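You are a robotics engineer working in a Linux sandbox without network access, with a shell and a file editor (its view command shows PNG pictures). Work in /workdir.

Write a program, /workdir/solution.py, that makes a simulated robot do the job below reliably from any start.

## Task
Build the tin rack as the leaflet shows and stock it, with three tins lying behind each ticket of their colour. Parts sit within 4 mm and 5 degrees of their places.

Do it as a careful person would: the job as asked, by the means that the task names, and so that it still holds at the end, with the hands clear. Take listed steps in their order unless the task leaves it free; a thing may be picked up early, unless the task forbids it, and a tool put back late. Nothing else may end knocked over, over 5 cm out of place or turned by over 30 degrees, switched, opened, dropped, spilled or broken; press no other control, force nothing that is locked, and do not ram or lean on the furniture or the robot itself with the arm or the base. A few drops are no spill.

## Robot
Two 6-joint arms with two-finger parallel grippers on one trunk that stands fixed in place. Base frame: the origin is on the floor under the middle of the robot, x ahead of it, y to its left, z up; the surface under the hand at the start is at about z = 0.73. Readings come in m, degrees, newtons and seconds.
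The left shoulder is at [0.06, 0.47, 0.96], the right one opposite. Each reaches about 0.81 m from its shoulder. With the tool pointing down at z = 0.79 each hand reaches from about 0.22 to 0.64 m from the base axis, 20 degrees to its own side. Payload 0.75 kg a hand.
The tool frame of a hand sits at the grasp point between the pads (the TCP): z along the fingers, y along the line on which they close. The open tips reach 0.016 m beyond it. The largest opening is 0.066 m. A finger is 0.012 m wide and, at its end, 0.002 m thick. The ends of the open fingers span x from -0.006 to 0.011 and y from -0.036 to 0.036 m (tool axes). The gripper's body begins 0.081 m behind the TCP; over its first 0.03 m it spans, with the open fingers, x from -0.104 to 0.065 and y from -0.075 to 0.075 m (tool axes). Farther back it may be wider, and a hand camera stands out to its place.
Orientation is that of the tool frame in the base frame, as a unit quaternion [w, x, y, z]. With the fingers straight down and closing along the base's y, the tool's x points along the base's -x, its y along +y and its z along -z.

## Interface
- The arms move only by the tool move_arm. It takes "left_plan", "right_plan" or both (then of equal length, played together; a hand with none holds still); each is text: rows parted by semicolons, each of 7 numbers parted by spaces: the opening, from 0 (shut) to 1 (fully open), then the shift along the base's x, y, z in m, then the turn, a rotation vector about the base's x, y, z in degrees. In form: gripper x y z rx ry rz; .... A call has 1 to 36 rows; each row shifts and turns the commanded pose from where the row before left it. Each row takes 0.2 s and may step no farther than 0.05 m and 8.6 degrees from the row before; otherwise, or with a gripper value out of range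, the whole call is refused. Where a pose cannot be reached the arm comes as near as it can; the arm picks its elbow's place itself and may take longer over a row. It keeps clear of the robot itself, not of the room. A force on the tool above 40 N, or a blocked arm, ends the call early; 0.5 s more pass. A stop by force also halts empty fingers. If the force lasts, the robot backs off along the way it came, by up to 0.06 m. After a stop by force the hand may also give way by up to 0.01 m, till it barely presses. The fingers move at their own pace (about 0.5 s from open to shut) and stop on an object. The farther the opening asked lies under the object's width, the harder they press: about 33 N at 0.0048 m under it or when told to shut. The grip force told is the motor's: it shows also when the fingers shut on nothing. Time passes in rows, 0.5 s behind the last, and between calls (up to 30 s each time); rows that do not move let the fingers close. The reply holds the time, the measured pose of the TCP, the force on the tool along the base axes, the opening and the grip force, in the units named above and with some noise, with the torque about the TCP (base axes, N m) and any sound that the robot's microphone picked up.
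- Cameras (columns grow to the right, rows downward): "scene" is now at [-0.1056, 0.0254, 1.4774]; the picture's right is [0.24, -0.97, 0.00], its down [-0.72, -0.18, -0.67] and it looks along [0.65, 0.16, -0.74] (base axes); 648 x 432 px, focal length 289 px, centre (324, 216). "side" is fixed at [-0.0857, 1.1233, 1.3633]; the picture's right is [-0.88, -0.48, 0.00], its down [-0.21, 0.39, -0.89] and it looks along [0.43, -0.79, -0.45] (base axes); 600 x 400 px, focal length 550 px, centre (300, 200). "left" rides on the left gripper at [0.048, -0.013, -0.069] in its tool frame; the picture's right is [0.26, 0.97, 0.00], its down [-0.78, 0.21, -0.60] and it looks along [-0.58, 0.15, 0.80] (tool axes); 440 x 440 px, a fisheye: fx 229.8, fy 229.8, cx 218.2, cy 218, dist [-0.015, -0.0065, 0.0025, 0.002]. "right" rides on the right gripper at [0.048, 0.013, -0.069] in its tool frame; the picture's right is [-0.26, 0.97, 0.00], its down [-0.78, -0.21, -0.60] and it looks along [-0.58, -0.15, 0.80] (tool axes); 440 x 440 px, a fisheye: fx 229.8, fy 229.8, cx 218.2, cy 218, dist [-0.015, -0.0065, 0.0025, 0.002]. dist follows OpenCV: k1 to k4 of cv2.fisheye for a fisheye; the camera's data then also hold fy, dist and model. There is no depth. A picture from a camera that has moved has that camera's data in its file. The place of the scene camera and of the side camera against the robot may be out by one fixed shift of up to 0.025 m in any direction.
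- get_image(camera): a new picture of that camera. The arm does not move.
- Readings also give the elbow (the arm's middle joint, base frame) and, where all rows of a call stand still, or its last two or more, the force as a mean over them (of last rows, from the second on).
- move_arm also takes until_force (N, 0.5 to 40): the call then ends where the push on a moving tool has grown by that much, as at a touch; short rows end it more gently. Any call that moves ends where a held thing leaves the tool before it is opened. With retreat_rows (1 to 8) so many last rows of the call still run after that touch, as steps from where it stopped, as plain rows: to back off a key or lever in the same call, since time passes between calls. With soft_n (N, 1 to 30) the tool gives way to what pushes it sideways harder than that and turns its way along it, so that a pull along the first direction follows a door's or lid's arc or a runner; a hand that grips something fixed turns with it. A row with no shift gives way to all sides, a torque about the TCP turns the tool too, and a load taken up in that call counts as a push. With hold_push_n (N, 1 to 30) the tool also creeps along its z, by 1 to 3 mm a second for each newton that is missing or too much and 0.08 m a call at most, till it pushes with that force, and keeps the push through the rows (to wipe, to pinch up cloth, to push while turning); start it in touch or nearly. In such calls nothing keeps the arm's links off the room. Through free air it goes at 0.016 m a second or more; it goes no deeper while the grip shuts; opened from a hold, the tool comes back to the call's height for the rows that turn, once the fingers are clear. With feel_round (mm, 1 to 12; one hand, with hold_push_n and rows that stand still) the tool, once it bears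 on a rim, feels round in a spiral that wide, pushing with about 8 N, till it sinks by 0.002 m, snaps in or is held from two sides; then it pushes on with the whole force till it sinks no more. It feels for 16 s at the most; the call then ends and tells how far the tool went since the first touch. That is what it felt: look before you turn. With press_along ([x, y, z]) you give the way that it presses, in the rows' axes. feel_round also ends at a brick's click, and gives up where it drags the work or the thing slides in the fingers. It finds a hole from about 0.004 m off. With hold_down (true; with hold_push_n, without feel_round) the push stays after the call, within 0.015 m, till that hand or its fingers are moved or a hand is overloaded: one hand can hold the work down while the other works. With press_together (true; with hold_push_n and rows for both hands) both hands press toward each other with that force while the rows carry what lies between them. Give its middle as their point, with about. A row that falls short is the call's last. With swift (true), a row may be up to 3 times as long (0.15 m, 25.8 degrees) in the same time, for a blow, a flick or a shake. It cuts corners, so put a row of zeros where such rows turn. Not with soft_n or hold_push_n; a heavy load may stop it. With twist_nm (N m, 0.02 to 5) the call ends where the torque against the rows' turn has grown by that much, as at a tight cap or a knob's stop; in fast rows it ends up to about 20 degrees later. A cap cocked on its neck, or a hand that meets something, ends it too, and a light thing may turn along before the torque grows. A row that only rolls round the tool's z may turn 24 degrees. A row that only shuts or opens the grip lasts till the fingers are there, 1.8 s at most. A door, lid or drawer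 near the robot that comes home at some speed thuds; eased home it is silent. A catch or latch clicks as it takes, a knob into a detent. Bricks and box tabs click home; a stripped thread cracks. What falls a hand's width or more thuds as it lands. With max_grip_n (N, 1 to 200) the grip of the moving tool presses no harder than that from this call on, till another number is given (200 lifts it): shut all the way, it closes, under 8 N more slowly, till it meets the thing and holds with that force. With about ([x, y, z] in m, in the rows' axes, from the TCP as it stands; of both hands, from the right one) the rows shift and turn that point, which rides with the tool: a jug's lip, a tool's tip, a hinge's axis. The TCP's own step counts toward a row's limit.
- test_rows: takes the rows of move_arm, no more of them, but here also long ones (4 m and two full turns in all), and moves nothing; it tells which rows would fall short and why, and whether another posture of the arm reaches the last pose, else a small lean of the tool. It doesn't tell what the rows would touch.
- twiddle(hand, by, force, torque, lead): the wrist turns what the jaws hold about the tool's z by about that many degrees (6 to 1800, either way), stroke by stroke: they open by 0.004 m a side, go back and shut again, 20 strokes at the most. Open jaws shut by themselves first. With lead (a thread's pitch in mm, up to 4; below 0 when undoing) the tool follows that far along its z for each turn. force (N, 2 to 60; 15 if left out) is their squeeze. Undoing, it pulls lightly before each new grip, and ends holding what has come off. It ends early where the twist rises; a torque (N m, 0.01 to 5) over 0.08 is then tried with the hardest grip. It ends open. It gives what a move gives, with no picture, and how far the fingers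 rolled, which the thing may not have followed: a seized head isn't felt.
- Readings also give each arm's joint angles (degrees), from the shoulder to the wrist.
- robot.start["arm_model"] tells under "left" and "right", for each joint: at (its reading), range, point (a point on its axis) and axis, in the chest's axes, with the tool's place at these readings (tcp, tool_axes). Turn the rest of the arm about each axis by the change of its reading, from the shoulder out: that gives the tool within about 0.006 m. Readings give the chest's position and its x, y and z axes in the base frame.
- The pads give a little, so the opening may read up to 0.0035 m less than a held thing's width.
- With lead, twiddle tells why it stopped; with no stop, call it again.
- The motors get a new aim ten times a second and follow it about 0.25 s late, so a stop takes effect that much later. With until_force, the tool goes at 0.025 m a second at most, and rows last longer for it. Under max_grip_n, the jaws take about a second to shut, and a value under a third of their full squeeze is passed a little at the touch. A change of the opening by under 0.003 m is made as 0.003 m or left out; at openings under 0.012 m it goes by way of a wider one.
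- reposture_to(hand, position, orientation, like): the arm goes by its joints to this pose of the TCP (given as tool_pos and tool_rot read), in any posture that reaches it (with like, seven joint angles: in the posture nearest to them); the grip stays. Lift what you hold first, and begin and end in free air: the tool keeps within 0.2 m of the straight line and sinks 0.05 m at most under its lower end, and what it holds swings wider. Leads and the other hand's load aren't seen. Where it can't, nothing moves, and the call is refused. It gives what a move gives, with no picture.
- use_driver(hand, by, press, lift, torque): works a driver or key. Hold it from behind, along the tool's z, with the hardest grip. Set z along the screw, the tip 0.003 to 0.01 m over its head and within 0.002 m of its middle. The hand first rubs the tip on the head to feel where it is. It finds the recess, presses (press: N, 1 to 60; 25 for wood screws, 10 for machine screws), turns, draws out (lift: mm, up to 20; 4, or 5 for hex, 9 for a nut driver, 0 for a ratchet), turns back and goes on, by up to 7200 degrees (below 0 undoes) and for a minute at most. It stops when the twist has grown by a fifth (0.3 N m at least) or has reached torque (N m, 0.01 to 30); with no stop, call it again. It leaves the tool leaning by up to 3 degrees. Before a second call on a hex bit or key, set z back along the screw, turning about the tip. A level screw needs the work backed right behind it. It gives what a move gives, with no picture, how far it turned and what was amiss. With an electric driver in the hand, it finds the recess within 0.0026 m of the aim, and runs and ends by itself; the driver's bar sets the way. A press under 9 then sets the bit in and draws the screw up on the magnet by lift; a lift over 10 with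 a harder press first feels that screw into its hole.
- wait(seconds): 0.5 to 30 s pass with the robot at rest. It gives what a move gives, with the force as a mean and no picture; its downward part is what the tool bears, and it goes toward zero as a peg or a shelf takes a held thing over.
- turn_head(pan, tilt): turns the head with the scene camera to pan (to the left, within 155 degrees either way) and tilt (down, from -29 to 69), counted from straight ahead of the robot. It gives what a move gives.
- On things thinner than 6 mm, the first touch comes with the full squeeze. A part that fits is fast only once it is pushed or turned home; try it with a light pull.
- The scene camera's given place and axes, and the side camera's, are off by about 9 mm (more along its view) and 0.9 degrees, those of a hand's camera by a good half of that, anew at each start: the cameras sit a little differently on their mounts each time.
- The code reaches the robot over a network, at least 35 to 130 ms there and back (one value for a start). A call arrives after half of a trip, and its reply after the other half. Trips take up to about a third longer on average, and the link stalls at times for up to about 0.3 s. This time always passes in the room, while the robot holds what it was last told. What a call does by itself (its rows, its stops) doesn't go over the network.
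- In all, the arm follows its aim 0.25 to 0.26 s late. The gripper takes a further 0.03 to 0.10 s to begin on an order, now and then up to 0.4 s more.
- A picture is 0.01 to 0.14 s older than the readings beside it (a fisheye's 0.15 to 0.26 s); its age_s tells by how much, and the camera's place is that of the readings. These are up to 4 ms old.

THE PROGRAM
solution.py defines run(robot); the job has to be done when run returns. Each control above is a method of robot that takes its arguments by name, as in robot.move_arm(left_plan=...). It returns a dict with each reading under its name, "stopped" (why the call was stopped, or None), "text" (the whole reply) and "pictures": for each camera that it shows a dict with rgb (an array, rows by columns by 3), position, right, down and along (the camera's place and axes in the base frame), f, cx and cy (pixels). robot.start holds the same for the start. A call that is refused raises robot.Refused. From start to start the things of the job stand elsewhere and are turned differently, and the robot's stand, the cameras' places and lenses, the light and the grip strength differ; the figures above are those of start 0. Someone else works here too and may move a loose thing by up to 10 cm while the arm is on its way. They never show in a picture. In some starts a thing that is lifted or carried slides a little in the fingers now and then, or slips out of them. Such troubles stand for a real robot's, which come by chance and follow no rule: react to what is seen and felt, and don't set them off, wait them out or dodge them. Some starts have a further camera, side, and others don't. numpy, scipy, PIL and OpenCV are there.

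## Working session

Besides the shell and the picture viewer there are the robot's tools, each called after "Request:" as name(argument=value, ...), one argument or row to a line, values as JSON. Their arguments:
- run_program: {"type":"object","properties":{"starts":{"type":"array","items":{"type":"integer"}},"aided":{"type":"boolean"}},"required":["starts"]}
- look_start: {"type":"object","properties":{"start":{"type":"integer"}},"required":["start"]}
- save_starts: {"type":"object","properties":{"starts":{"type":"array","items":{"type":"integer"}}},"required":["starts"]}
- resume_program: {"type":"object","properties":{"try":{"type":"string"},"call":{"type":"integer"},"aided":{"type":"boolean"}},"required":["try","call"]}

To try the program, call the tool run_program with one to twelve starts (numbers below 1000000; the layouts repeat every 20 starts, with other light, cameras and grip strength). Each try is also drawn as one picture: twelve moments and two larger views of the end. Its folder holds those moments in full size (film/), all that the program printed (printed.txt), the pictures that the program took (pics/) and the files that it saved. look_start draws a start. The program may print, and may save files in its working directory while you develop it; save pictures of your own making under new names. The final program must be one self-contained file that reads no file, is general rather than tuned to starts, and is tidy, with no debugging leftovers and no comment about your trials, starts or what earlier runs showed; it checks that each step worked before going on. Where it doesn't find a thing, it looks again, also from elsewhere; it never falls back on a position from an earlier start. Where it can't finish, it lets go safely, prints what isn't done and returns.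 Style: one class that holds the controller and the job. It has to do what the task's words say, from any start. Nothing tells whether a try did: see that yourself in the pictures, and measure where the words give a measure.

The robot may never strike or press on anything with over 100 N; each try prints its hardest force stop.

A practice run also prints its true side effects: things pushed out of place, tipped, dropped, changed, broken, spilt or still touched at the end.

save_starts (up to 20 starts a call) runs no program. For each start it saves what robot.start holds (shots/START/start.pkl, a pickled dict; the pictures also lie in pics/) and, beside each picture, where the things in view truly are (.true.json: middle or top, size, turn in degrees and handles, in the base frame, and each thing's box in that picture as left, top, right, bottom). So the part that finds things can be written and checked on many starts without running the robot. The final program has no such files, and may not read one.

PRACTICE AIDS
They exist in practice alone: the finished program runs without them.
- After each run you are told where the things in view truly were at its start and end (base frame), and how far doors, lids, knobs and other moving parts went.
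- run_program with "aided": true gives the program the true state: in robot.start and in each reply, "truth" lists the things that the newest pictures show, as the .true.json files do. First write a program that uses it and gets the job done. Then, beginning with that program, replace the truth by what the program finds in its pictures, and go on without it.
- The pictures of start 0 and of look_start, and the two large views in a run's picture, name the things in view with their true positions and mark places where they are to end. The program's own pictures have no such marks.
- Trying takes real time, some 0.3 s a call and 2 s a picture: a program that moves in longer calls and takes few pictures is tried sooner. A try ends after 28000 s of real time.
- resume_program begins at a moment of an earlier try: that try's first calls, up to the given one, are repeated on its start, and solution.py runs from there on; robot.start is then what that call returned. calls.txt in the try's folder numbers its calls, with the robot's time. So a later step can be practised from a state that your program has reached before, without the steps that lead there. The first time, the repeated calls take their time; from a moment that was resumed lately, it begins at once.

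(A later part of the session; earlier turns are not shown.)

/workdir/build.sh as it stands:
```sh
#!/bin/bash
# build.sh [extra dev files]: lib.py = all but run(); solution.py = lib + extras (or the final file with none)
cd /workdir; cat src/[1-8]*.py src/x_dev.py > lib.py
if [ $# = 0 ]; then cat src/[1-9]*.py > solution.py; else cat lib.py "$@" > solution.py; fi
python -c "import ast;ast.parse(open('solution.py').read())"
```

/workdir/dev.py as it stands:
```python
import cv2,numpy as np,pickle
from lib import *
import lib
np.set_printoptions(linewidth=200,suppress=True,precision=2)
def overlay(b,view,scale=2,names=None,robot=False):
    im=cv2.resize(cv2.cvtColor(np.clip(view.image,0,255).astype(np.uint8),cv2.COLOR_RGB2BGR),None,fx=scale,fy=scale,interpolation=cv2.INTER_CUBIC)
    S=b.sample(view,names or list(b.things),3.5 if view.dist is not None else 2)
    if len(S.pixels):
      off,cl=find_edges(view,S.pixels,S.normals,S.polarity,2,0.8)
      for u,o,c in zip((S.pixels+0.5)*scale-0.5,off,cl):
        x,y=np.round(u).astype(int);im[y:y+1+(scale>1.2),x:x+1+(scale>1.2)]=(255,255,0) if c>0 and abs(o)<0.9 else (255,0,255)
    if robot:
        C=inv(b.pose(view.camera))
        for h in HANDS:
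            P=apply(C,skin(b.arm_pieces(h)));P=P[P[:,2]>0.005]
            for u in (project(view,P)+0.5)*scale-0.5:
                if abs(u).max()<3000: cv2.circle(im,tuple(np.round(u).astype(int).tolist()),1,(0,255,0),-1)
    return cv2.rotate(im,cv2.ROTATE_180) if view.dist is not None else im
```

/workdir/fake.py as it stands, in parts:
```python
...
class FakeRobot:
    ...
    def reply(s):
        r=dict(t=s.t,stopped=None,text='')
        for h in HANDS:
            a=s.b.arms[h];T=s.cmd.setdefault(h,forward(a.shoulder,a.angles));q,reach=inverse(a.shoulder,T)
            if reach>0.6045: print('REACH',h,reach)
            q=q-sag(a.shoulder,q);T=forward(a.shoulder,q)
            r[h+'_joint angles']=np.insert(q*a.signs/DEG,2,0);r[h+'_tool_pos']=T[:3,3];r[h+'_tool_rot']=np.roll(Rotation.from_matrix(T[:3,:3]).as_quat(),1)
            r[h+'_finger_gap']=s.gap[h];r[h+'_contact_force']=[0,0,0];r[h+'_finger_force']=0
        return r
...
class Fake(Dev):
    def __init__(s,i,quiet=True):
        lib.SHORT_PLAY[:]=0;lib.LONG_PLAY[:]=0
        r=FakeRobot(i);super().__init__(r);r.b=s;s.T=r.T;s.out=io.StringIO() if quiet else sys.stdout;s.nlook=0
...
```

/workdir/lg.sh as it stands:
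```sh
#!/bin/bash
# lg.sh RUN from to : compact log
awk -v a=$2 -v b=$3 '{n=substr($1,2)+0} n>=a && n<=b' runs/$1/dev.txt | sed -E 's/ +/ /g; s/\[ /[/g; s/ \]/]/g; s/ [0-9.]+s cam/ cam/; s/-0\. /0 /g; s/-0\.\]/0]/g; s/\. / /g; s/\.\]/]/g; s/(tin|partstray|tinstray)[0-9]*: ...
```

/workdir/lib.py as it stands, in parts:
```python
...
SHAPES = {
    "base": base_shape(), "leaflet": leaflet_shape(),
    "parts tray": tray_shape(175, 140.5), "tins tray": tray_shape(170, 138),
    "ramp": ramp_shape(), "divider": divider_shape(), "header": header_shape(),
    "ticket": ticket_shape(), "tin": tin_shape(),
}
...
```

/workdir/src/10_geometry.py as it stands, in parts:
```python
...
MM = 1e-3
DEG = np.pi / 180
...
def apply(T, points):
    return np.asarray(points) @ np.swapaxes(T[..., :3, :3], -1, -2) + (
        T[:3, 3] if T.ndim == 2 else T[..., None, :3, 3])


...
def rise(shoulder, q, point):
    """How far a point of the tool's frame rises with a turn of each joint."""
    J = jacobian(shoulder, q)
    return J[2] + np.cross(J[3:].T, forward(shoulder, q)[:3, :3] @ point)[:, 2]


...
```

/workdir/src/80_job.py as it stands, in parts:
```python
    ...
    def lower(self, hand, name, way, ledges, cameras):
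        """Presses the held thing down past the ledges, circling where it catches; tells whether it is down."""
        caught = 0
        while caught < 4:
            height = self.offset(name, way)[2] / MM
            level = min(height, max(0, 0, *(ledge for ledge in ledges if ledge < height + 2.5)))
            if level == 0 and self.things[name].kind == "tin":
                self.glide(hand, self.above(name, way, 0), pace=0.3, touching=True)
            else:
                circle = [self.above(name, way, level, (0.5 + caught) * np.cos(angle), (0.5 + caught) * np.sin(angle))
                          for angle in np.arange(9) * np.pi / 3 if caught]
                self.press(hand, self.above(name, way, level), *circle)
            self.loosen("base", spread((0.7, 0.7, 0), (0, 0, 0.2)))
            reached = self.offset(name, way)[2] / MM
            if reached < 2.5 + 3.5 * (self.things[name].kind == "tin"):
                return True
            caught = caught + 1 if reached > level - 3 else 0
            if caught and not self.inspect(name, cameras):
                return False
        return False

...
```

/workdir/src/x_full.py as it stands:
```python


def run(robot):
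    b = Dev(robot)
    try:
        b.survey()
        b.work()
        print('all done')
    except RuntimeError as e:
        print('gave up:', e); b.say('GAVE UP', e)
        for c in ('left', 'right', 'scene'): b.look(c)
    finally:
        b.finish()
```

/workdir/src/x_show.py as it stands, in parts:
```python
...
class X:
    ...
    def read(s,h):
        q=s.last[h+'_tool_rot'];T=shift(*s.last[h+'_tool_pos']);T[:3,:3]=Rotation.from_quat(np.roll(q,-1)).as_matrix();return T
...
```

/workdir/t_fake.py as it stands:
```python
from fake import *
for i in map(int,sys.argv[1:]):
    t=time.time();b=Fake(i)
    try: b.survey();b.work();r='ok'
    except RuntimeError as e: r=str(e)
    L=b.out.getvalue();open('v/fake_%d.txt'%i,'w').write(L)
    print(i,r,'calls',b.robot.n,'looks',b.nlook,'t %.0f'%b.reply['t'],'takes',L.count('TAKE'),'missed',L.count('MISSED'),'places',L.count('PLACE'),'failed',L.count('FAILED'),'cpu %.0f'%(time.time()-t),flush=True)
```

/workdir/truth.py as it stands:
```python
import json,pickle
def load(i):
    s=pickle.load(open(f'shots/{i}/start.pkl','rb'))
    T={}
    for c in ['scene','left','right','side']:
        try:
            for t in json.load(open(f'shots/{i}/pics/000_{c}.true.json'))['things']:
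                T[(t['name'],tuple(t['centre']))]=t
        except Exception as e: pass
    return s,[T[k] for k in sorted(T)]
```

```bash
cd /workdir; sed -i 's/q=q-sag(a.shoulder,q);T=forward/T=forward/; s/lib.SHORT_PLAY\[:\]=0;lib.LONG_PLAY\[:\]=0/lib.LAG[:,[1,3,4]]=0;lib.LAG[:,2]*=0.01/' fake.py
sed -i 's/max(0, 0, \*(ledge for ledge in ledges if ledge < height + 2.5))/max([0] + [ledge for ledge in ledges if ledge < height + 2.5])/' src/80_job.py
./build.sh src/x_full.py; export OMP_NUM_THREADS=1 OPENBLAS_NUM_THREADS=1; (python3 t_fake.py 1 6 > /tmp/f1 2>&1 &  python3 t_fake.py 2 8 > /tmp/f2 2>&1; wait); cat /tmp/f1 /tmp/f2
```

```text
1 ok calls 273 looks 133 t 696 takes 21 missed 0 places 20 failed 0 cpu 43
6 ok calls 286 looks 139 t 723 takes 23 missed 0 places 20 failed 0 cpu 48
2 ok calls 324 looks 154 t 856 takes 28 missed 0 places 20 failed 0 cpu 45
8 ok calls 303 looks 145 t 798 takes 25 missed 0 places 20 failed 0 cpu 49
```

Request:
run_program(
  starts=[0,1,3,4,6,8,9,10],
)

```text
start 0: the program ran to its end; ended at 134 s after 65 calls; force stops 0; side effects: none; picture: runs/010_start0/film.png
truly, at the start (base frame, m): tin rack base middle [0.511, 0.097, 0.738], turned -92.0 degrees; ramp middle [0.36, 0.417, 0.763], turned 180.0 degrees; tomato ticket middle [0.438, 0.277, 0.752], turned 0.0 degrees; small tomato puree tin middle [0.437, -0.211, 0.761], turned -92.0 degrees; small tomato puree tin middle [0.356, -0.118, 0.761], turned -92.0 degrees; small tomato puree tin middle [0.518, -0.304, 0.761], turned -92.0 degrees; ramp middle [0.438, 0.417, 0.763], turned 180.0 degrees; peas ticket middle [0.516, 0.277, 0.752], turned 0.0 degrees; small garden pea tin middle [0.35, -0.298, 0.761], turned -92.0 degrees; small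 garden pea tin middle [0.524, -0.124, 0.761], turned -92.0 degrees; small garden pea tin middle [0.44, -0.121, 0.761], turned -92.0 degrees; ramp middle [0.516, 0.417, 0.763], turned 180.0 degrees; milk ticket middle [0.36, 0.277, 0.752], turned 0.0 degrees; small milk tin middle [0.521, -0.214, 0.761], turned -92.0 degrees; small milk tin middle [0.434, -0.301, 0.761], turned -92.0 degrees; small milk tin middle [0.353, -0.208, 0.761], turned -92.0 degrees
truly, at the end (base frame, m): tin rack base middle [0.511, 0.097, 0.738], turned -92.0 degrees; ramp middle [0.517, 0.178, 0.763], turned -92.0 degrees; tomato ticket middle [0.438, 0.277, 0.752], turned 0.0 degrees; small tomato puree tin middle [0.437, -0.211, 0.761], turned -92.0 degrees; small tomato puree tin middle [0.356, -0.118, 0.761], turned -92.0 degrees; small tomato puree tin middle [0.518, -0.304, 0.761], turned -92.0 degrees; ramp middle [0.511, 0.016, 0.763], turned -92.0 degrees; peas ticket middle [0.516, 0.277, 0.752], turned 0.0 degrees; small garden pea tin middle [0.35, -0.298, 0.761], turned -92.0 degrees; small garden pea tin middle [0.524, -0.124, 0.761], turned -92.0 degrees; small garden pea tin middle [0.44, -0.121, 0.761], turned -92.0 degrees; ramp middle [0.465, 0.397, 0.763], turned 178.0 degrees; milk ticket middle [0.36, 0.277, 0.752], turned 0.0 degrees; small milk tin middle [0.521, -0.214, 0.761], turned -92.0 degrees; small milk tin middle [0.434, -0.301, 0.761], turned -92.0 degrees; small milk tin middle [0.353, -0.208, 0.761], turned -92.0 degrees
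gave up: the ramp is not where it was
cpu 17 pics 27

start 1: the program ran to its end; ended at 794 s after 414 calls; force stops 0; side effects: none; picture: runs/010_start1/film.png
truly, at the start (base frame, m): tin rack base middle [0.437, 0.041, 0.738], turned -86.0 degrees; ramp middle [0.31, 0.367, 0.763], turned 180.0 degrees; tomato ticket middle [0.388, 0.227, 0.752], turned 0.0 degrees; small tomato puree tin middle [0.386, -0.292, 0.761], turned -92.0 degrees; small tomato puree tin middle [0.306, -0.199, 0.761], turned -92.0 degrees; small tomato puree tin middle [0.467, -0.385, 0.761], turned -92.0 degrees; ramp middle [0.388, 0.367, 0.763], turned 180.0 degrees; peas ticket middle [0.466, 0.227, 0.752], turned 0.0 degrees; small garden pea tin middle [0.299, -0.379, 0.761], turned -92.0 degrees; small garden pea tin middle [0.474, -0.205, 0.761], turned -92.0 degrees; small garden pea tin middle [0.39, -0.202, 0.761], turned -92.0 degrees; ramp middle [0.466, 0.367, 0.763], turned 180.0 degrees; milk ticket middle [0.31, 0.227, 0.752], turned 0.0 degrees; small milk tin middle [0.47, -0.295, 0.761], turned -92.0 degrees; small milk tin middle [0.383, -0.382, 0.761], turned -92.0 degrees; small milk tin middle [0.302, -0.289, 0.761], turned -92.0 degrees
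truly, at the end (base frame, m): tin rack base middle [0.437, 0.042, 0.738], turned -86.0 degrees; ramp middle [0.434, 0.122, 0.763], turned -86.0 degrees; tomato ticket middle [0.333, 0.116, 0.796], turned -87.0 degrees; small tomato puree tin middle [0.419, 0.121, 0.793], turned -86.0 degrees; small tomato puree tin middle [0.472, 0.125, 0.803], turned -86.0 degrees; small tomato puree tin middle [0.366, 0.117, 0.784], turned -86.0 degrees; ramp middle [0.444, -0.039, 0.763], turned -87.0 degrees; peas ticket middle [0.338, 0.036, 0.796], turned -86.0 degrees; small garden pea tin middle [0.477, 0.041, 0.803], turned -87.0 degrees; small garden pea tin middle [0.424, 0.04, 0.793], turned -87.0 degrees; small garden pea tin middle [0.371, 0.036, 0.784], turned -87.0 degrees; ramp middle [0.439, 0.042, 0.763], turned -87.0 degrees; milk ticket middle [0.343, -0.046, 0.796], turned -87.0 degrees; small milk tin middle [0.481, -0.037, 0.803], turned -87.0 degrees; small milk tin middle [0.428, -0.04, 0.793], turned -87.0 degrees; small milk tin middle [0.376, -0.044, 0.784], turned -87.0 degrees
all done
cpu 64 pics 138

start 3: the program ran to its end; ended at 649 s after 351 calls; force stops 0; side effects: none; picture: runs/010_start3/film.png
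truly, at the start (base frame, m): tin rack base middle [0.482, 0.048, 0.738], turned -92.0 degrees; ramp middle [0.31, 0.367, 0.763], turned 180.0 degrees; tomato ticket middle [0.388, 0.227, 0.752], turned 0.0 degrees; small tomato puree tin middle [0.385, -0.261, 0.761], turned -90.0 degrees; small tomato puree tin middle [0.302, -0.171, 0.761], turned -90.0 degrees; small tomato puree tin middle [0.468, -0.352, 0.761], turned -90.0 degrees; ramp middle [0.388, 0.367, 0.763], turned 180.0 degrees; peas ticket middle [0.466, 0.227, 0.752], turned 0.0 degrees; small garden pea tin middle [0.3, -0.351, 0.761], turned -90.0 degrees; small garden pea tin middle [0.47, -0.172, 0.761], turned -90.0 degrees; small garden pea tin middle [0.386, -0.171, 0.761], turned -90.0 degrees; ramp middle [0.466, 0.367, 0.763], turned 180.0 degrees; milk ticket middle [0.31, 0.227, 0.752], turned 0.0 degrees; small milk tin middle [0.469, -0.262, 0.761], turned -90.0 degrees; small milk tin middle [0.384, -0.351, 0.761], turned -90.0 degrees; small milk tin middle [0.301, -0.261, 0.761], turned -90.0 degrees
truly, at the end (base frame, m): tin rack base middle [0.482, 0.048, 0.738], turned -92.0 degrees; ramp middle [0.481, -0.033, 0.763], turned -92.0 degrees; tomato ticket middle [0.385, 0.132, 0.796], turned -92.0 degrees; small tomato puree tin middle [0.471, 0.129, 0.793], turned -92.0 degrees; small tomato puree tin middle [0.418, 0.132, 0.784], turned -92.0 degrees; small tomato puree tin middle [0.469, -0.352, 0.761], turned -90.0 degrees; ramp middle [0.487, 0.129, 0.763], turned -92.0 degrees; peas ticket middle [0.383, 0.052, 0.796], turned -92.0 degrees; small garden pea tin middle [0.468, 0.046, 0.793], turned -92.0 degrees; small garden pea tin middle [0.47, -0.172, 0.761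], turned -90.0 degrees; small garden pea tin middle [0.415, 0.051, 0.784], turned -92.0 degrees; ramp middle [0.484, 0.048, 0.763], turned -92.0 degrees; milk ticket middle [0.38, -0.03, 0.796], turned -92.0 degrees; small milk tin middle [0.469, -0.26, 0.761], turned -90.0 degrees; small milk tin middle [0.413, -0.03, 0.784], turned -92.0 degrees; small milk tin middle [0.301, -0.261, 0.761], turned -90.0 degrees
gave up: the tin slipped out
cpu 51 pics 117

start 4: the program ran to its end; ended at 154 s after 73 calls; force stops 0; side effects: none; picture: runs/010_start4/film.png
truly, at the start (base frame, m): tin rack base middle [0.501, 0.048, 0.738], turned -92.0 degrees; ramp middle [0.36, 0.367, 0.763], turned 180.0 degrees; tomato ticket middle [0.438, 0.227, 0.752], turned 0.0 degrees; small tomato puree tin middle [0.426, -0.253, 0.761], turned -91.0 degrees; small tomato puree tin middle [0.343, -0.162, 0.761], turned -91.0 degrees; small tomato puree tin middle [0.509, -0.344, 0.761], turned -91.0 degrees; ramp middle [0.438, 0.367, 0.763], turned 180.0 degrees; peas ticket middle [0.516, 0.227, 0.752], turned 0.0 degrees; small garden pea tin middle [0.341, -0.342, 0.761], turned -91.0 degrees; small garden pea tin middle [0.511, -0.164, 0.761], turned -91.0 degrees; small garden pea tin middle [0.427, -0.163, 0.761], turned -91.0 degrees; ramp middle [0.516, 0.367, 0.763], turned 180.0 degrees; milk ticket middle [0.36, 0.227, 0.752], turned 0.0 degrees; small milk tin middle [0.51, -0.254, 0.761], turned -91.0 degrees; small milk tin middle [0.425, -0.343, 0.761], turned -91.0 degrees; small milk tin middle [0.342, -0.252, 0.761], turned -91.0 degrees
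truly, at the end (base frame, m): tin rack base middle [0.501, 0.048, 0.738], turned -92.0 degrees; ramp middle [0.507, 0.129, 0.763], turned -92.0 degrees; tomato ticket middle [0.438, 0.227, 0.752], turned 0.0 degrees; small tomato puree tin middle [0.426, -0.253, 0.761], turned -91.0 degrees; small tomato puree tin middle [0.343, -0.162, 0.761], turned -91.0 degrees; small tomato puree tin middle [0.509, -0.344, 0.761], turned -91.0 degrees; ramp middle [0.501, -0.033, 0.763], turned -92.0 degrees; peas ticket middle [0.516, 0.227, 0.752], turned 0.0 degrees; small garden pea tin middle [0.341, -0.342, 0.761], turned -91.0 degrees; small garden pea tin middle [0.511, -0.164, 0.761], turned -91.0 degrees; small garden pea tin middle [0.427, -0.163, 0.761], turned -91.0 degrees; ramp middle [0.518, 0.368, 0.763], turned 179.0 degrees; milk ticket middle [0.36, 0.227, 0.752], turned 0.0 degrees; small milk tin middle [0.51, -0.254, 0.761], turned -91.0 degrees; small milk tin middle [0.425, -0.343, 0.761], turned -91.0 degrees; small milk tin middle [0.342, -0.252, 0.761], turned -91.0 degrees
gave up: the ramp slipped out
cpu 18 pics 29

start 6: the program ran to its end; ended at 440 s after 230 calls; force stops 0; side effects: none; picture: runs/010_start6/film.png
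truly, at the start (base frame, m): tin rack base middle [0.466, -0.054, 0.738], turned -92.0 degrees; ramp middle [0.31, 0.267, 0.763], turned 180.0 degrees; tomato ticket middle [0.388, 0.127, 0.752], turned 0.0 degrees; small tomato puree tin middle [0.39, -0.367, 0.761], turned -91.0 degrees; small tomato puree tin middle [0.308, -0.275, 0.761], turned -91.0 degrees; small tomato puree tin middle [0.472, -0.459, 0.761], turned -91.0 degrees; ramp middle [0.388, 0.267, 0.763], turned 180.0 degrees; peas ticket middle [0.466, 0.127, 0.752], turned 0.0 degrees; small garden pea tin middle [0.304, -0.455, 0.761], turned -91.0 degrees; small garden pea tin middle [0.476, -0.279, 0.761], turned -91.0 degrees; small garden pea tin middle [0.392, -0.277, 0.761], turned -91.0 degrees; ramp middle [0.466, 0.267, 0.763], turned 180.0 degrees; milk ticket middle [0.31, 0.127, 0.752], turned 0.0 degrees; small milk tin middle [0.474, -0.369, 0.761], turned -91.0 degrees; small milk tin middle [0.388, -0.457, 0.761], turned -91.0 degrees; small milk tin middle [0.306, -0.365, 0.761], turned -91.0 degrees
truly, at the end (base frame, m): tin rack base middle [0.465, -0.054, 0.738], turned -92.0 degrees; ramp middle [0.468, -0.054, 0.763], turned -92.0 degrees; tomato ticket middle [0.386, 0.129, 0.752], turned 0.0 degrees; small tomato puree tin middle [0.39, -0.367, 0.761], turned -91.0 degrees; small tomato puree tin middle [0.308, -0.275, 0.761], turned -91.0 degrees; small tomato puree tin middle [0.472, -0.459, 0.761], turned -91.0 degrees; ramp middle [0.466, -0.135, 0.763], turned -92.0 degrees; peas ticket middle [0.464, 0.129, 0.752], turned 0.0 degrees; small garden pea tin middle [0.304, -0.455, 0.761], turned -91.0 degrees; small garden pea tin middle [0.476, -0.279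, 0.761], turned -91.0 degrees; small garden pea tin middle [0.392, -0.277, 0.761], turned -91.0 degrees; ramp middle [0.471, 0.027, 0.763], turned -92.0 degrees; milk ticket middle [0.364, -0.132, 0.796], turned -92.0 degrees; small milk tin middle [0.474, -0.369, 0.761], turned -91.0 degrees; small milk tin middle [0.388, -0.457, 0.761], turned -91.0 degrees; small milk tin middle [0.306, -0.365, 0.761], turned -91.0 degrees
gave up: the ticket is not where it was
cpu 35 pics 82

start 8: the program ran to its end; ended at 860 s after 441 calls; force stops 0; side effects: none; picture: runs/010_start8/film.png
truly, at the start (base frame, m): tin rack base middle [0.489, 0.031, 0.738], turned -89.0 degrees; ramp middle [0.31, 0.367, 0.763], turned 180.0 degrees; tomato ticket middle [0.388, 0.227, 0.752], turned 0.0 degrees; small tomato puree tin middle [0.388, -0.271, 0.761], turned -88.0 degrees; small tomato puree tin middle [0.3, -0.184, 0.761], turned -88.0 degrees; small tomato puree tin middle [0.475, -0.357, 0.761], turned -88.0 degrees; ramp middle [0.388, 0.367, 0.763], turned 180.0 degrees; peas ticket middle [0.466, 0.227, 0.752], turned 0.0 degrees; small garden pea tin middle [0.308, -0.364, 0.761], turned -88.0 degrees; small garden pea tin middle [0.468, -0.177, 0.761], turned -88.0 degrees; small garden pea tin middle [0.384, -0.181, 0.761], turned -88.0 degrees; ramp middle [0.466, 0.367, 0.763], turned 180.0 degrees; milk ticket middle [0.31, 0.227, 0.752], turned 0.0 degrees; small milk tin middle [0.472, -0.267, 0.761], turned -88.0 degrees; small milk tin middle [0.391, -0.361, 0.761], turned -88.0 degrees; small milk tin middle [0.304, -0.274, 0.761], turned -88.0 degrees
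truly, at the end (base frame, m): tin rack base middle [0.49, 0.031, 0.738], turned -89.0 degrees; ramp middle [0.491, 0.112, 0.763], turned -89.0 degrees; tomato ticket middle [0.389, 0.11, 0.796], turned -89.0 degrees; small tomato puree tin middle [0.475, 0.11, 0.793], turned -89.0 degrees; small tomato puree tin middle [0.422, 0.112, 0.784], turned -89.0 degrees; small tomato puree tin middle [0.528, 0.114, 0.803], turned -89.0 degrees; ramp middle [0.493, -0.05, 0.763], turned -89.0 degrees; peas ticket middle [0.39, 0.03, 0.796], turned -90.0 degrees; small garden pea tin middle [0.529, 0.032, 0.803], turned -89.0 degrees; small garden pea tin middle [0.476, 0.029, 0.793], turned -89.0 degrees; small garden pea tin middle [0.423, 0.028, 0.784], turned -89.0 degrees; ramp middle [0.492, 0.032, 0.763], turned -89.0 degrees; milk ticket middle [0.392, -0.05, 0.796], turned -89.0 degrees; small milk tin middle [0.531, -0.048, 0.803], turned -89.0 degrees; small milk tin middle [0.478, -0.05, 0.793], turned -89.0 degrees; small milk tin middle [0.425, -0.05, 0.784], turned -89.0 degrees
all done
cpu 64 pics 145

start 9: the program ran to its end; ended at 919 s after 467 calls; force stops 0; side effects: none; picture: runs/010_start9/film.png
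truly, at the start (base frame, m): tin rack base middle [0.525, 0.09, 0.738], turned -90.0 degrees; ramp middle [0.36, 0.417, 0.763], turned 180.0 degrees; tomato ticket middle [0.438, 0.277, 0.752], turned 0.0 degrees; small tomato puree tin middle [0.429, -0.213, 0.761], turned -94.0 degrees; small tomato puree tin middle [0.35, -0.118, 0.761], turned -94.0 degrees; small tomato puree tin middle [0.507, -0.309, 0.761], turned -94.0 degrees; ramp middle [0.438, 0.417, 0.763], turned 180.0 degrees; peas ticket middle [0.516, 0.277, 0.752], turned 0.0 degrees; small garden pea tin middle [0.339, -0.298, 0.761], turned -94.0 degrees; small garden pea tin middle [0.518, -0.129, 0.761], turned -94.0 degrees; small garden pea tin middle [0.434, -0.124, 0.761], turned -94.0 degrees; ramp middle [0.516, 0.417, 0.763], turned 180.0 degrees; milk ticket middle [0.36, 0.277, 0.752], turned 0.0 degrees; small milk tin middle [0.512, -0.219, 0.761], turned -94.0 degrees; small milk tin middle [0.423, -0.303, 0.761], turned -94.0 degrees; small milk tin middle [0.345, -0.208, 0.761], turned -94.0 degrees
truly, at the end (base frame, m): tin rack base middle [0.524, 0.09, 0.738], turned -90.0 degrees; ramp middle [0.527, 0.009, 0.763], turned -90.0 degrees; tomato ticket middle [0.425, 0.172, 0.796], turned -90.0 degrees; small tomato puree tin middle [0.511, 0.171, 0.793], turned -90.0 degrees; small tomato puree tin middle [0.458, 0.171, 0.784], turned -90.0 degrees; small tomato puree tin middle [0.564, 0.172, 0.803], turned -90.0 degrees; ramp middle [0.526, 0.171, 0.763], turned -90.0 degrees; peas ticket middle [0.425, 0.09, 0.796], turned -90.0 degrees; small garden pea tin middle [0.458, 0.091, 0.784], turned -90.0 degrees; small garden pea tin middle [0.564, 0.091, 0.803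], turned -90.0 degrees; small garden pea tin middle [0.511, 0.09, 0.793], turned -90.0 degrees; ramp middle [0.526, 0.09, 0.763], turned -90.0 degrees; milk ticket middle [0.425, 0.01, 0.796], turned -90.0 degrees; small milk tin middle [0.511, 0.009, 0.793], turned -90.0 degrees; small milk tin middle [0.458, 0.009, 0.784], turned -90.0 degrees; small milk tin middle [0.564, 0.01, 0.803], turned -90.0 degrees
all done
cpu 66 pics 154

start 10: the program ran to its end; ended at 482 s after 265 calls; force stops 0; side effects: none; picture: runs/010_start10/film.png
truly, at the start (base frame, m): tin rack base middle [0.448, 0.032, 0.738], turned -96.0 degrees; ramp middle [0.31, 0.367, 0.763], turned 180.0 degrees; tomato ticket middle [0.388, 0.227, 0.752], turned 0.0 degrees; small tomato puree tin middle [0.377, -0.277, 0.761], turned -90.0 degrees; small tomato puree tin middle [0.293, -0.187, 0.761], turned -90.0 degrees; small tomato puree tin middle [0.461, -0.367, 0.761], turned -90.0 degrees; ramp middle [0.388, 0.367, 0.763], turned 180.0 degrees; peas ticket middle [0.466, 0.227, 0.752], turned 0.0 degrees; small garden pea tin middle [0.293, -0.367, 0.761], turned -90.0 degrees; small garden pea tin middle [0.461, -0.187, 0.761], turned -90.0 degrees; small garden pea tin middle [0.377, -0.187, 0.761], turned -90.0 degrees; ramp middle [0.466, 0.367, 0.763], turned 180.0 degrees; milk ticket middle [0.31, 0.227, 0.752], turned 0.0 degrees; small milk tin middle [0.461, -0.277, 0.761], turned -90.0 degrees; small milk tin middle [0.377, -0.367, 0.761], turned -90.0 degrees; small milk tin middle [0.293, -0.277, 0.761], turned -90.0 degrees
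truly, at the end (base frame, m): tin rack base middle [0.448, 0.032, 0.738], turned -96.0 degrees; ramp middle [0.441, -0.048, 0.763], turned -96.0 degrees; tomato ticket middle [0.387, 0.228, 0.752], turned 0.0 degrees; small tomato puree tin middle [0.377, -0.277, 0.761], turned -90.0 degrees; small tomato puree tin middle [0.293, -0.186, 0.761], turned -90.0 degrees; small tomato puree tin middle [0.461, -0.367, 0.761], turned -90.0 degrees; ramp middle [0.459, 0.112, 0.763], turned -96.0 degrees; peas ticket middle [0.349, 0.042, 0.796], turned -96.0 degrees; small garden pea tin middle [0.293, -0.366, 0.761], turned -90.0 degrees; small garden pea tin middle [0.461, -0.187, 0.761], turned -90.0 degrees; small garden pea tin middle [0.377, -0.187, 0.761], turned -90.0 degrees; ramp middle [0.45, 0.032, 0.763], turned -96.0 degrees; milk ticket middle [0.341, -0.038, 0.796], turned -96.0 degrees; small milk tin middle [0.461, -0.277, 0.761], turned -90.0 degrees; small milk tin middle [0.377, -0.367, 0.761], turned -90.0 degrees; small milk tin middle [0.293, -0.276, 0.761], turned -90.0 degrees
gave up: the ticket is not where it was
cpu 40 pics 102
```

```bash
cd /workdir; for s in 0 3 4 6 10; do echo "== $s"; n=$(tail -1 runs/010_start$s/dev.txt | sed 's/^\[//; s/ .*//'); ./lg.sh 010_start$s $((n-9)) $n 210; done
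```

```text
== 0
[56 124] l touch [541 177 768] err [0.3 -0.2 0.2] [-0.1 -0.1 0] F [9.6 -5.8 1.4] gap 49.5 
[58 127] l move [541 177 823] err [0 0.1 0.5] [0.1 0 -0.1] F [0.7 -0.7 -4.3] gap 59.7 
[59 127] look right cam [0 0.1 0][0 0 0] base:279/0.88 ramp2:123/0.92 ramp 2[0.8 0.3 0][0.4 -0.1 0] off [0 0.6 0.4][0.5 0.1 -0.1]
[60 127] look left cam [0.1 -0.2 0.4][0 0 0] base:186/0.95 ramp4:38/0.05 ramp2:88/1.00 ramp 2[-0.1 -0.3 0.3][-0.1 0 0.1] off [-0.2 0.3 0.8][0.4 0.1 0]
[60 127] DONE ramp 2 [-0.2 0.3 0.8][0.4 0.1 0] 33s
[60 127] MARK bring ramp 4 to y=0
[60 127] TAKE left ramp 4 u12.5 y0.0 z28.3 p15.0 roll 5
[61 133] l move [509 413 827] err [-0.7 2.4 -0.1] [0.1 0.3 0.4] F [0.8 -0.9 2.4] gap 62.4 
[62 133] look left cam [-0.4 0 -0.7][-0.1 -0.2 0.1] base:41/0.63 ramp4:92/0.22 
[62 133] MISSED gap 62.4 force 0 
[62 133] NOT DONE ramp 4 [-9.9 319.3 0.4][0 0 -87.8] 7s
[62 133] GAVE UP the ramp is not where it was
[63 133] look left cam [-0.1 0 -0.1][0 -0.1 0] base:40/0.65 
[64 133] look right cam [0 0.1 0][0 0 0] base:280/0.86 
[65 133] look scene cam [0.2 0.2 -0.1][0 0 0] base:46/0.80 
[65 133] MARK end
== 3
[342 638] look right cam [0 -0.3 0][0 0 0] tin 14[-0.2 -0.2 0.3][0 0 -0.3] off [-19.1 -2.6 -10][0.6 10 -0.1]
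[342 638] DONE tin 14 [0.9 -2.6 1.6][0.6 0 -0.1] 38s
[342 638] MARK bring tin 19 to y=-81
[342 638] TAKE right tin 19 u0.0 y0.0 z-2.0 p-15.0 roll 0
[343 642] r move [474 -268 823] err [-1.1 1.7 0.6] [0.3 0 0.1] F [5.7 2 -2.7] gap 65.9 
[344 642] look right cam [-0.8 0.5 0.1][0 -0.1 -0.1] tin19:133/0.72 
[345 644] r move [475 -264 768] err [-0.2 -0.6 -0.3] [0.1 0.1 0.1] F [-4.8 -2.3 2.2] gap 65.9 
[346 646] took gap 53.3 force 28 u-0.3 y0.0 z-2.3 p-15.2
[347 648] TEXT stopped in row 5 (right hand): the held thing left the tool; the commanded pose is now the measured one []
[348 649] r touch [478 -262 805] err [2 0.5 6.7] [0.1 -0.8 0.1] F [-0.1 0.1 -2.3] gap 0.0 FAILED 
[348 649] NOT DONE tin 19 [13 -228 6.2][0.1 -1 1.5] 11s
[348 649] GAVE UP the tin slipped out
[349 649] look left cam [0 0.1 -0.1][0 0 0] base:50/0.84 
[350 649] look right cam [-0.3 0.2 -0.4][-0.1 0 0.1] tinstray:41/0.46 
[351 649] look scene cam [-1.2 -0.4 -1.6][0 -0.1 0] base:79/0.94 
[351 649] MARK end
== 4
[64 142] look left cam [0.1 0.3 0.2][-0.1 0 0] base:254/0.93 ramp2:141/0.99 ramp 2[0 -0.2 0][-0.4 0.1 0.2] off [0.4 0.5 0.8][0.2 0.1 -0.1]
[64 142] DONE ramp 2 [0.4 0.5 0.8][0.2 0.1 -0.1] 41s
[64 142] MARK bring ramp 4 to y=0
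[64 142] TAKE left ramp 4 u12.5 y0.0 z28.3 p15.0 roll 5
[65 147] l move [508 361 826] err [1.1 0.6 -0.2] [0 0.1 0.1] F [0.4 -1.6 3] gap 62.6 
[66 147] look left cam [-0.1 -0.1 -0.6][-0.3 -0.2 0.1] base:45/0.96 ramp4:82/1.00 
[67 149] l move [509 355 774] err [-0.1 0.8 1] [0 0.2 0.1] F [0.2 0.8 2.5] gap 62.6 
[68 150] took gap 50.3 force 20 u11.7 y0.0 z29.1 p15.0
[69 153] TEXT stopped in row 5 (left hand): the held thing left the tool; the commanded pose is now the measured one []
[70 154] l touch [511 356 805] err [1.6 0.9 1.8] [0.3 -0.4 -0.1] F [1.6 -0.2 -1.6] gap 0.0 FAILED 
[70 154] NOT DONE ramp 4 [5.9 319.9 32.5][4.5 -3.7 -88] 12s
[70 154] GAVE UP the ramp slipped out
[71 154] look left cam [-0.3 -0.1 -0.6][0 0.1 0] 
[72 154] look right cam [0.1 0.2 0.1][0 0 0] base:229/0.88 
[73 154] look scene cam [0.8 0.5 0.6][0 0.1 0] base:140/0.84 
[73 154] MARK end
== 6
[221 431] l touch [360 -133 816] err [0 0.1 0] [0 0 0] F [7.8 -12.2 -2.1] gap 0.7 
[223 434] l move [360 -121 869] err [-0.3 -0.4 1] [-0.1 -0.1 0.1] F [9.2 -15.3 -1.8] gap 10.8 
[224 434] look right cam [-0.1 0 -0.1][0 0 0] base:152/0.92 ticket5:13/0.85 ticket 5[0.4 -0.4 -0.1][0 -0.1 0] off [-0.3 0.5 0.2][-0.2 0.1 0.1]
[225 434] look left cam [0 0.3 0.2][0 0 0] base:51/0.76 ticket5:20/0.90 ticket 5[-0.1 0.3 -0.2][-0.2 -0.3 -0.1] off [0 0.6 0][-0.4 0.2 0]
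[225 434] DONE ticket 5 [0 0.6 0][-0.4 0.2 0] 35s
[225 434] MARK bring ticket 7 to y=0
[225 434] TAKE left ticket 7 u0.0 y0.0 z30.0 p10.0f roll 0
[226 439] l move [454 123 828] err [1.4 0.1 -0.1] [0.1 -0.1 0.1] F [1.4 -1.5 3] gap 17.7 
[227 439] look left cam [0.5 -0.1 -0.3][-0.1 0 0] base:50/1.00 ticket7:19/0.16 
[227 439] MISSED gap 17.7 force 0 
[227 439] NOT DONE ticket 7 [93.7 181.6 -43.5][0 -0.1 91.4] 5s
[227 439] GAVE UP the ticket is not where it was
[228 439] look left cam [0.1 -0.1 -0.1][0 0 0] base:50/1.00 partstray:34/0.00 
[229 439] look right cam [0 0 -0.1][0 0 0] base:151/0.92 
[230 439] look scene cam [-0.1 -0.9 -0.5][0 0 0] base:54/0.81 
[230 439] MARK end
== 10
[256 472] l touch [348 37 817] err [-0.4 0.5 0.3] [0.2 0.2 0] F [-2.7 3.9 0] gap 0.8 
[258 476] l move [349 36 870] err [-0.1 -0.3 -2.2] [0.3 0.2 -0.1] F [0.8 -1.4 -3.4] gap 10.9 
[259 476] look right cam [0 0 -0.1][0 0 0] base:143/0.94 ticket7:13/0.77 ticket 7[-0.3 -0.3 -0.5][0.1 0.1 -0.1] base[0.2 -0.1 0][0 0 0] off [-0.6 -0.1 -0.5][0.2 0.1 0]
[260 476] look left cam [0.3 -0.1 0.2][-0.1 0 0] base:99/0.76 ticket7:15/0.87 ticket 7[-0.2 1.9 -0.8][-0.5 0.1 0] off [1.3 0.1 -1.3][0.3 0.6 0]
[260 476] DONE ticket 7 [1.3 0.1 -1.3][0.3 0.6 0] 28s
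[260 476] MARK bring ticket 6 to y=81
[260 476] TAKE left ticket 6 u0.0 y0.0 z30.0 p0.0 roll 0
[261 481] l move [392 223 828] err [0.2 -1.6 -1.5] [0 -0.1 0.3] F [0.5 -0.5 2.2] gap 17.8 
[262 481] look left cam [0.4 0 -0.3][-0.2 0.1 -0.1] base:64/0.81 ticket6:24/0.00 
[262 481] MISSED gap 17.8 force 0 
[262 481] NOT DONE ticket 6 [18.6 106.7 -43.6][-0.1 0 96] 5s
[262 481] GAVE UP the ticket is not where it was
[263 481] look left cam [0.1 0 0][0 0.1 0] base:64/0.83 partstray:25/0.44 
[264 481] look right cam [0 0 -0.1][0 0 0] base:143/0.94 
[265 481] look scene cam [-0.3 -0.2 -0.6][0 0 0] 
[265 481] MARK end
```

View /workdir/runs/010_start9/film.png

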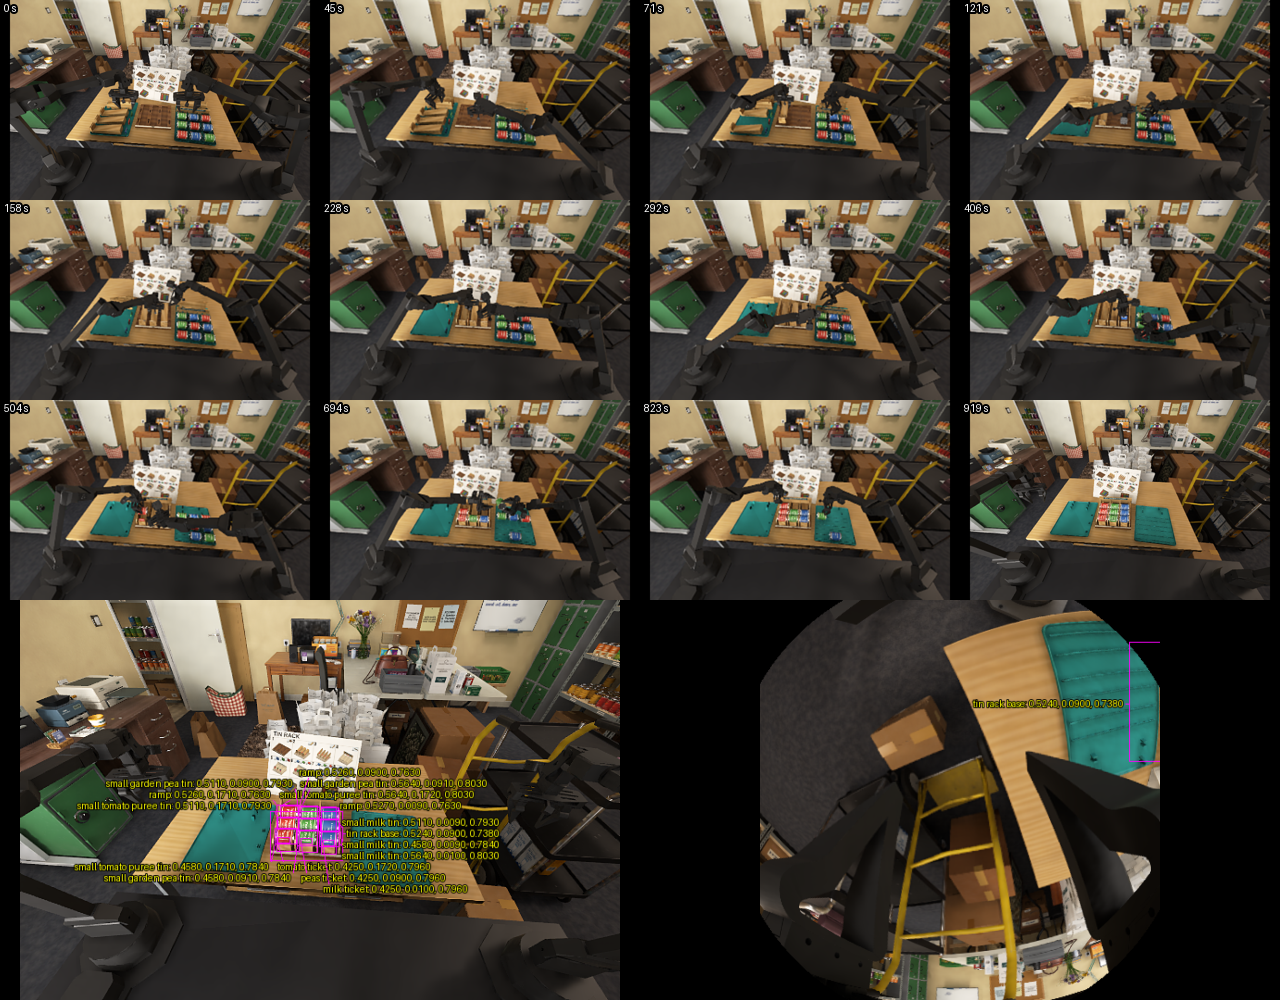

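```bash
cd /workdir
cat > a_stat.py <<'E'
"""a_stat.py RUNNO : seating, match and motion statistics"""
import sys,glob,re,collections,numpy as np
np.set_printoptions(linewidth=200,suppress=True,precision=2)
runs=sum([glob.glob('runs/%s_start*'%n) for n in sys.argv[1:]],[])
press=collections.defaultdict(list);after=collections.defaultdict(list);wait=collections.defaultdict(list);held=collections.defaultdict(list);offs=collections.defaultdict(list);F=[];times=collections.defaultdict(list)
for r in runs:
    L=open(r+'/dev.txt').read()
    for blk in L.split('MARK bring ')[1:]:
        kind,no=blk.split()[:2];lines=blk.split('\n');nm=kind+no
        m=re.search(r'\] DONE .*?\[(.*?)\]\[(.*?)\] (\d+)s',blk)
        looks=[(i,re.search(nm+r':(\d+)/([\d.]+)',l)) for i,l in enumerate(lines) if ' look ' in l];looks=[(i,int(x[1]),float(x[2])) for i,x in looks if x]
        if looks: wait[kind].append(looks[0][2])
        if not m: continue
        offs[kind].append(np.abs(np.array((m[1]+' '+m[2]).split(),float)));times[kind].append(int(m[3]))
        press[kind].append(sum(' touch ' in l and ' off ' in l for l in lines))
        after[kind].append(max(s for i,c,s in looks[-2:] if c>=8 or s==0) if any(c>=8 for i,c,s in looks[-2:]) else -1)
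        held[kind]+=[s for i,c,s in looks[1:-2] if c>=12]
    F+=[(np.linalg.norm(np.array(x.split(),float)),r) for x in re.findall(r' F \[(.*?)\]',L)]
for k in press:
    print(k,'presses',np.bincount(press[k]),'time %.0f'%np.mean(times[k]),'max off',np.max(offs[k],0))
    print('   low matches: wait',np.sort(wait[k])[:5],'held',np.sort(held[k])[:5],'after',np.sort(after[k])[:5])
print('force',[(round(f),r[5:]) for f,r in sorted(F)[-4:]])
E
python3 a_stat.py 010; grep -h "FAILED\|TEXT\|MISSED" runs/010_*/dev.txt | cut -c1-170; cat a_fr2.py | head -40
```

```text
ramp presses [ 0  0 20  2] time 41 max off [0.7 0.8 0.9 1.  0.3 0.3]
   low matches: wait [0.22 0.77 0.8  0.82 0.83] held [0.34 0.46 0.48 0.51 0.53] after [0.86 0.87 0.89 0.9  0.9 ]
divider presses [ 0  1 19  2  1  0  0  0  0  1] time 41 max off [1.8 1.2 1.9 0.5 0.4 0.3]
   low matches: wait [0.56 0.84 0.85 0.85 0.86] held [0.05 0.05 0.14 0.19 0.24] after [0.88 0.88 0.9  0.9  0.9 ]
header presses [0 0 0 6] time 46 max off [1.9 0.7 0.7 0.2 1.1 0.3]
   low matches: wait [0.81 0.83 0.85 0.96 0.96] held [0.3  0.33 0.48 0.49 0.52] after [0.85 0.86 0.91 0.92 0.93]
ticket presses [ 0  0 15] time 31 max off [1.6 0.9 1.3 0.4 0.6 0.4]
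   low matches: wait [0.   0.16 0.58 0.59 0.6 ] held [0.62 0.73 0.73 0.74 0.77] after [0.77 0.79 0.87 0.87 0.89]
tin presses [ 0  0 32] time 41 max off [2.2 2.9 1.9 0.7 0.  2.2]
   low matches: wait [0.5  0.57 0.57 0.58 0.59] held [0.31 0.35 0.39 0.4  0.45] after [0.58 0.62 0.67 0.7  0.72]
force [(20, '010_start10'), (21, '010_start8'), (22, '010_start1'), (23, '010_start9')]
[62 133] MISSED gap 62.4 force 0 
[262 481] MISSED gap 17.8 force 0 
[347 648] TEXT stopped in row 5 (right hand): the held thing left the tool; the commanded pose is now the measured one []
[348 649] r touch [ 478 -262  805] err [2.  0.5 6.7] [ 0.1 -0.8  0.1] F [-0.1  0.1 -2.3] gap 0.0 FAILED 
[69 153] TEXT stopped in row 5 (left hand): the held thing left the tool; the commanded pose is now the measured one []
[70 154] l touch [511 356 805] err [1.6 0.9 1.8] [ 0.3 -0.4 -0.1] F [ 1.6 -0.2 -1.6] gap 0.0 FAILED 
[227 439] MISSED gap 17.7 force 0 
from show import *
from tools import scatter
W={'ramp':2.2,'divider':.6,'header':.5,'ticket':.03,'tin':1.7}
rows=[]
for f in sorted(sum([glob.glob('runs/%s_*/moves.pkl'%r) for r in sys.argv[1:]],[])):
    for m in pickle.load(open(f,'rb')):
        if m['touching'] and m['path'][-1][1]>m['q0'][1]-0.002 or abs(m['path'][-1]-m['q']).max()>3*DEG: continue
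        sh=np.array([0.06,0.47*(1 if m['hand']=='left' else -1),0.96]);P=np.vstack([m['q0'],m['path']]);run=np.zeros(6);reached=P[0]
        for g in P[1:]:
            mv=abs(g-reached)>0.06*DEG;run=np.where(mv,g-reached+run*(run*(g-reached)>0),run);reached=np.where(mv,g,reached)
        rows.append(dict(f=f,hand=m['hand'],lag=m['cmd']-m['q'],g=sag(sh,m['q'])/np.where(SAG>0,SAG,1),w=(W[m['held'].split()[0]] if m['held'] else 0)*jacobian(sh,m['q'])[2],run=run,moved=m['q']-m['q0'],pace=m['pace'],miss=m['path'][-1]-m['q'],q=m['q'],trim=m['trim']))
D={k:np.array([r[k] for r in rows]) for k in rows[0]};print(len(rows))
ims=[]
for j in range(6):
    ok=abs(D['run'][:,j])>0.5*DEG;s=np.sign(D['run'][:,j])
    A=np.c_[np.ones(len(s)),D['g'][:,j],D['w'][:,j],s,s*abs(D['g'][:,j]),s*abs(D['w'][:,j])];x=np.linalg.lstsq(A[ok],D['lag'][ok,j]/DEG,rcond=1e-4)[0];r=D['lag'][:,j]/DEG-A@x
    print(j,np.round(x,3).tolist(),'rms %.3f'%r[ok].std(),'miss rms %.3f'%(D['miss'][ok,j].std()/DEG),'g range',D['g'][:,j].min().round(2),D['g'][:,j].max().round(2),'per start',[round(float((r*s)[ok&(D['f']==f)&(D['hand']=='left')].mean()),2) for f in np.unique(D['f'])])
    y=D['lag'][:,j]/DEG-A[:,:3]@x[:3]
    ims.append(scatter(np.sign(D['run'][:,j])*np.sqrt(abs(D['run'][:,j])/DEG),y,D['pace'],'joint %d vs sqrt run (pace)'%j))
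    ims.append(scatter(D['g'][ok,j] if SAG[j] else D['q'][ok,j],y[ok],abs(D['w'][ok,j]),'vs g (load)'))
cv2.imwrite('v/s.png',tile(ims,4))
```

```bash
cd /workdir; cat > a_lag.py <<'E'
from show import *
W={'ramp':2.2,'divider':.6,'header':.5,'ticket':.03,'tin':1.7}
rows=[]
for f in sorted(sum([glob.glob('runs/%s_*/moves.pkl'%r) for r in sys.argv[1:]],[])):
    for m in pickle.load(open(f,'rb')):
        if m['touching'] or abs(m['path'][-1]-m['q']).max()>2*DEG: continue
        sh=m['shoulder'];P=np.vstack([m['q0'],m['path']]);run=np.zeros(6);reached=P[0]
        for g in P[1:]:
            mv=abs(g-reached)>0.1*DEG;run=np.where(mv,g-reached+run*(run*(g-reached)>0),run);reached=np.where(mv,g,reached)
        w=np.zeros(6)
        if m['held']: k=m['held'].split()[0];w=W[k]*rise(sh,m['q'],apply(m['local'],np.array(SHAPES[k].middle)*MM))
        rows.append(dict(f=f,hand=m['hand'],lag=m['cmd']-m['q'],g=rise(sh,m['q'],(0,0,-.11)),w=w,run=run,miss=m['path'][-1]-m['q']))
D={k:np.array([r[k] for r in rows]) for k in rows[0]};print(len(rows))
for j in range(6):
    ok=abs(D['run'][:,j])>0.5*DEG;s=np.sign(D['run'][:,j])
    A=np.c_[np.ones(len(s)),D['g'][:,j],D['w'][:,j],s,s*abs(D['g'][:,j])];x=np.linalg.lstsq(A[ok],D['lag'][ok,j]/DEG,rcond=1e-4)[0];r=D['lag'][:,j]/DEG-A@x
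    print(j,np.round(x,2).tolist(),'rms %.3f'%r[ok].std(),'miss rms %.3f'%(D['miss'][ok,j].std()/DEG),'short %.3f'%(D['miss'][~ok,j].std()/DEG),'per start',[round(float((r*s)[ok&(D['f']==f)&(D['hand']=='left')].mean()),2) for f in np.unique(D['f'])])
E
python3 a_lag.py 010; grep -n "divider[0-9]*:[0-9]*/0\.[012]" runs/010_*/dev.txt | grep " off " | cut -c1-60 | head -20; for f in runs/010_*/dev.txt; do grep -H "DONE divider" $f | awk '{t=$NF; if (t+0>55) print $1,$2,$4,$5,$NF}'; done
```

```text
812
0 [-0.0, 0.0, 0.0, 0.27, 0.0] rms 0.133 miss rms 0.133 short 0.092 per start [-0.1, 0.07, -0.06, 0.03, 0.02, -0.01, -0.02, 0.04]
1 [0.18, 2.91, 0.15, -0.0, 1.51] rms 0.208 miss rms 0.225 short 0.323 per start [0.04, 0.01, 0.02, -0.03, -0.01, -0.01, -0.02, 0.04]
2 [-0.28, 0.51, 0.4, 0.47, -0.29] rms 0.377 miss rms 0.384 short 0.335 per start [0.06, 0.09, -0.14, -0.02, -0.08, -0.08, 0.09, 0.03]
3 [-0.01, 6.85, 0.16, 0.11, 1.29] rms 0.270 miss rms 0.280 short 0.150 per start [-0.15, 0.02, 0.0, 0.01, -0.07, 0.01, -0.1, 0.01]
4 [-0.09, 4.32, 0.07, 0.07, 1.37] rms 0.262 miss rms 0.274 short 0.263 per start [-0.03, 0.04, 0.02, 0.04, 0.0, -0.09, 0.02, 0.0]
5 [0.01, 0.0, 1.5, 0.28, -0.0] rms 0.308 miss rms 0.312 short 0.179 per start [-0.04, 0.12, 0.06, 0.05, -0.04, 0.01, -0.09, -0.06]
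runs/010_start10/dev.txt:170:[155 330] look left 0.2s cam [ 
runs/010_start10/dev.txt:177:[161 335] look left 0.1s cam [0
runs/010_start10/dev.txt:187:[170 343] look left 0.2s cam [-
runs/010_start10/dev.txt:201:[183 358] look left 0.1s cam [ 
runs/010_start10/dev.txt:205:[186 361] look left 0.2s cam [0
runs/010_start1/dev.txt:[161 322] divider 10 56s
runs/010_start10/dev.txt:[205 386] divider 10 78s
runs/010_start9/dev.txt:[148 298] divider 22 67s
```

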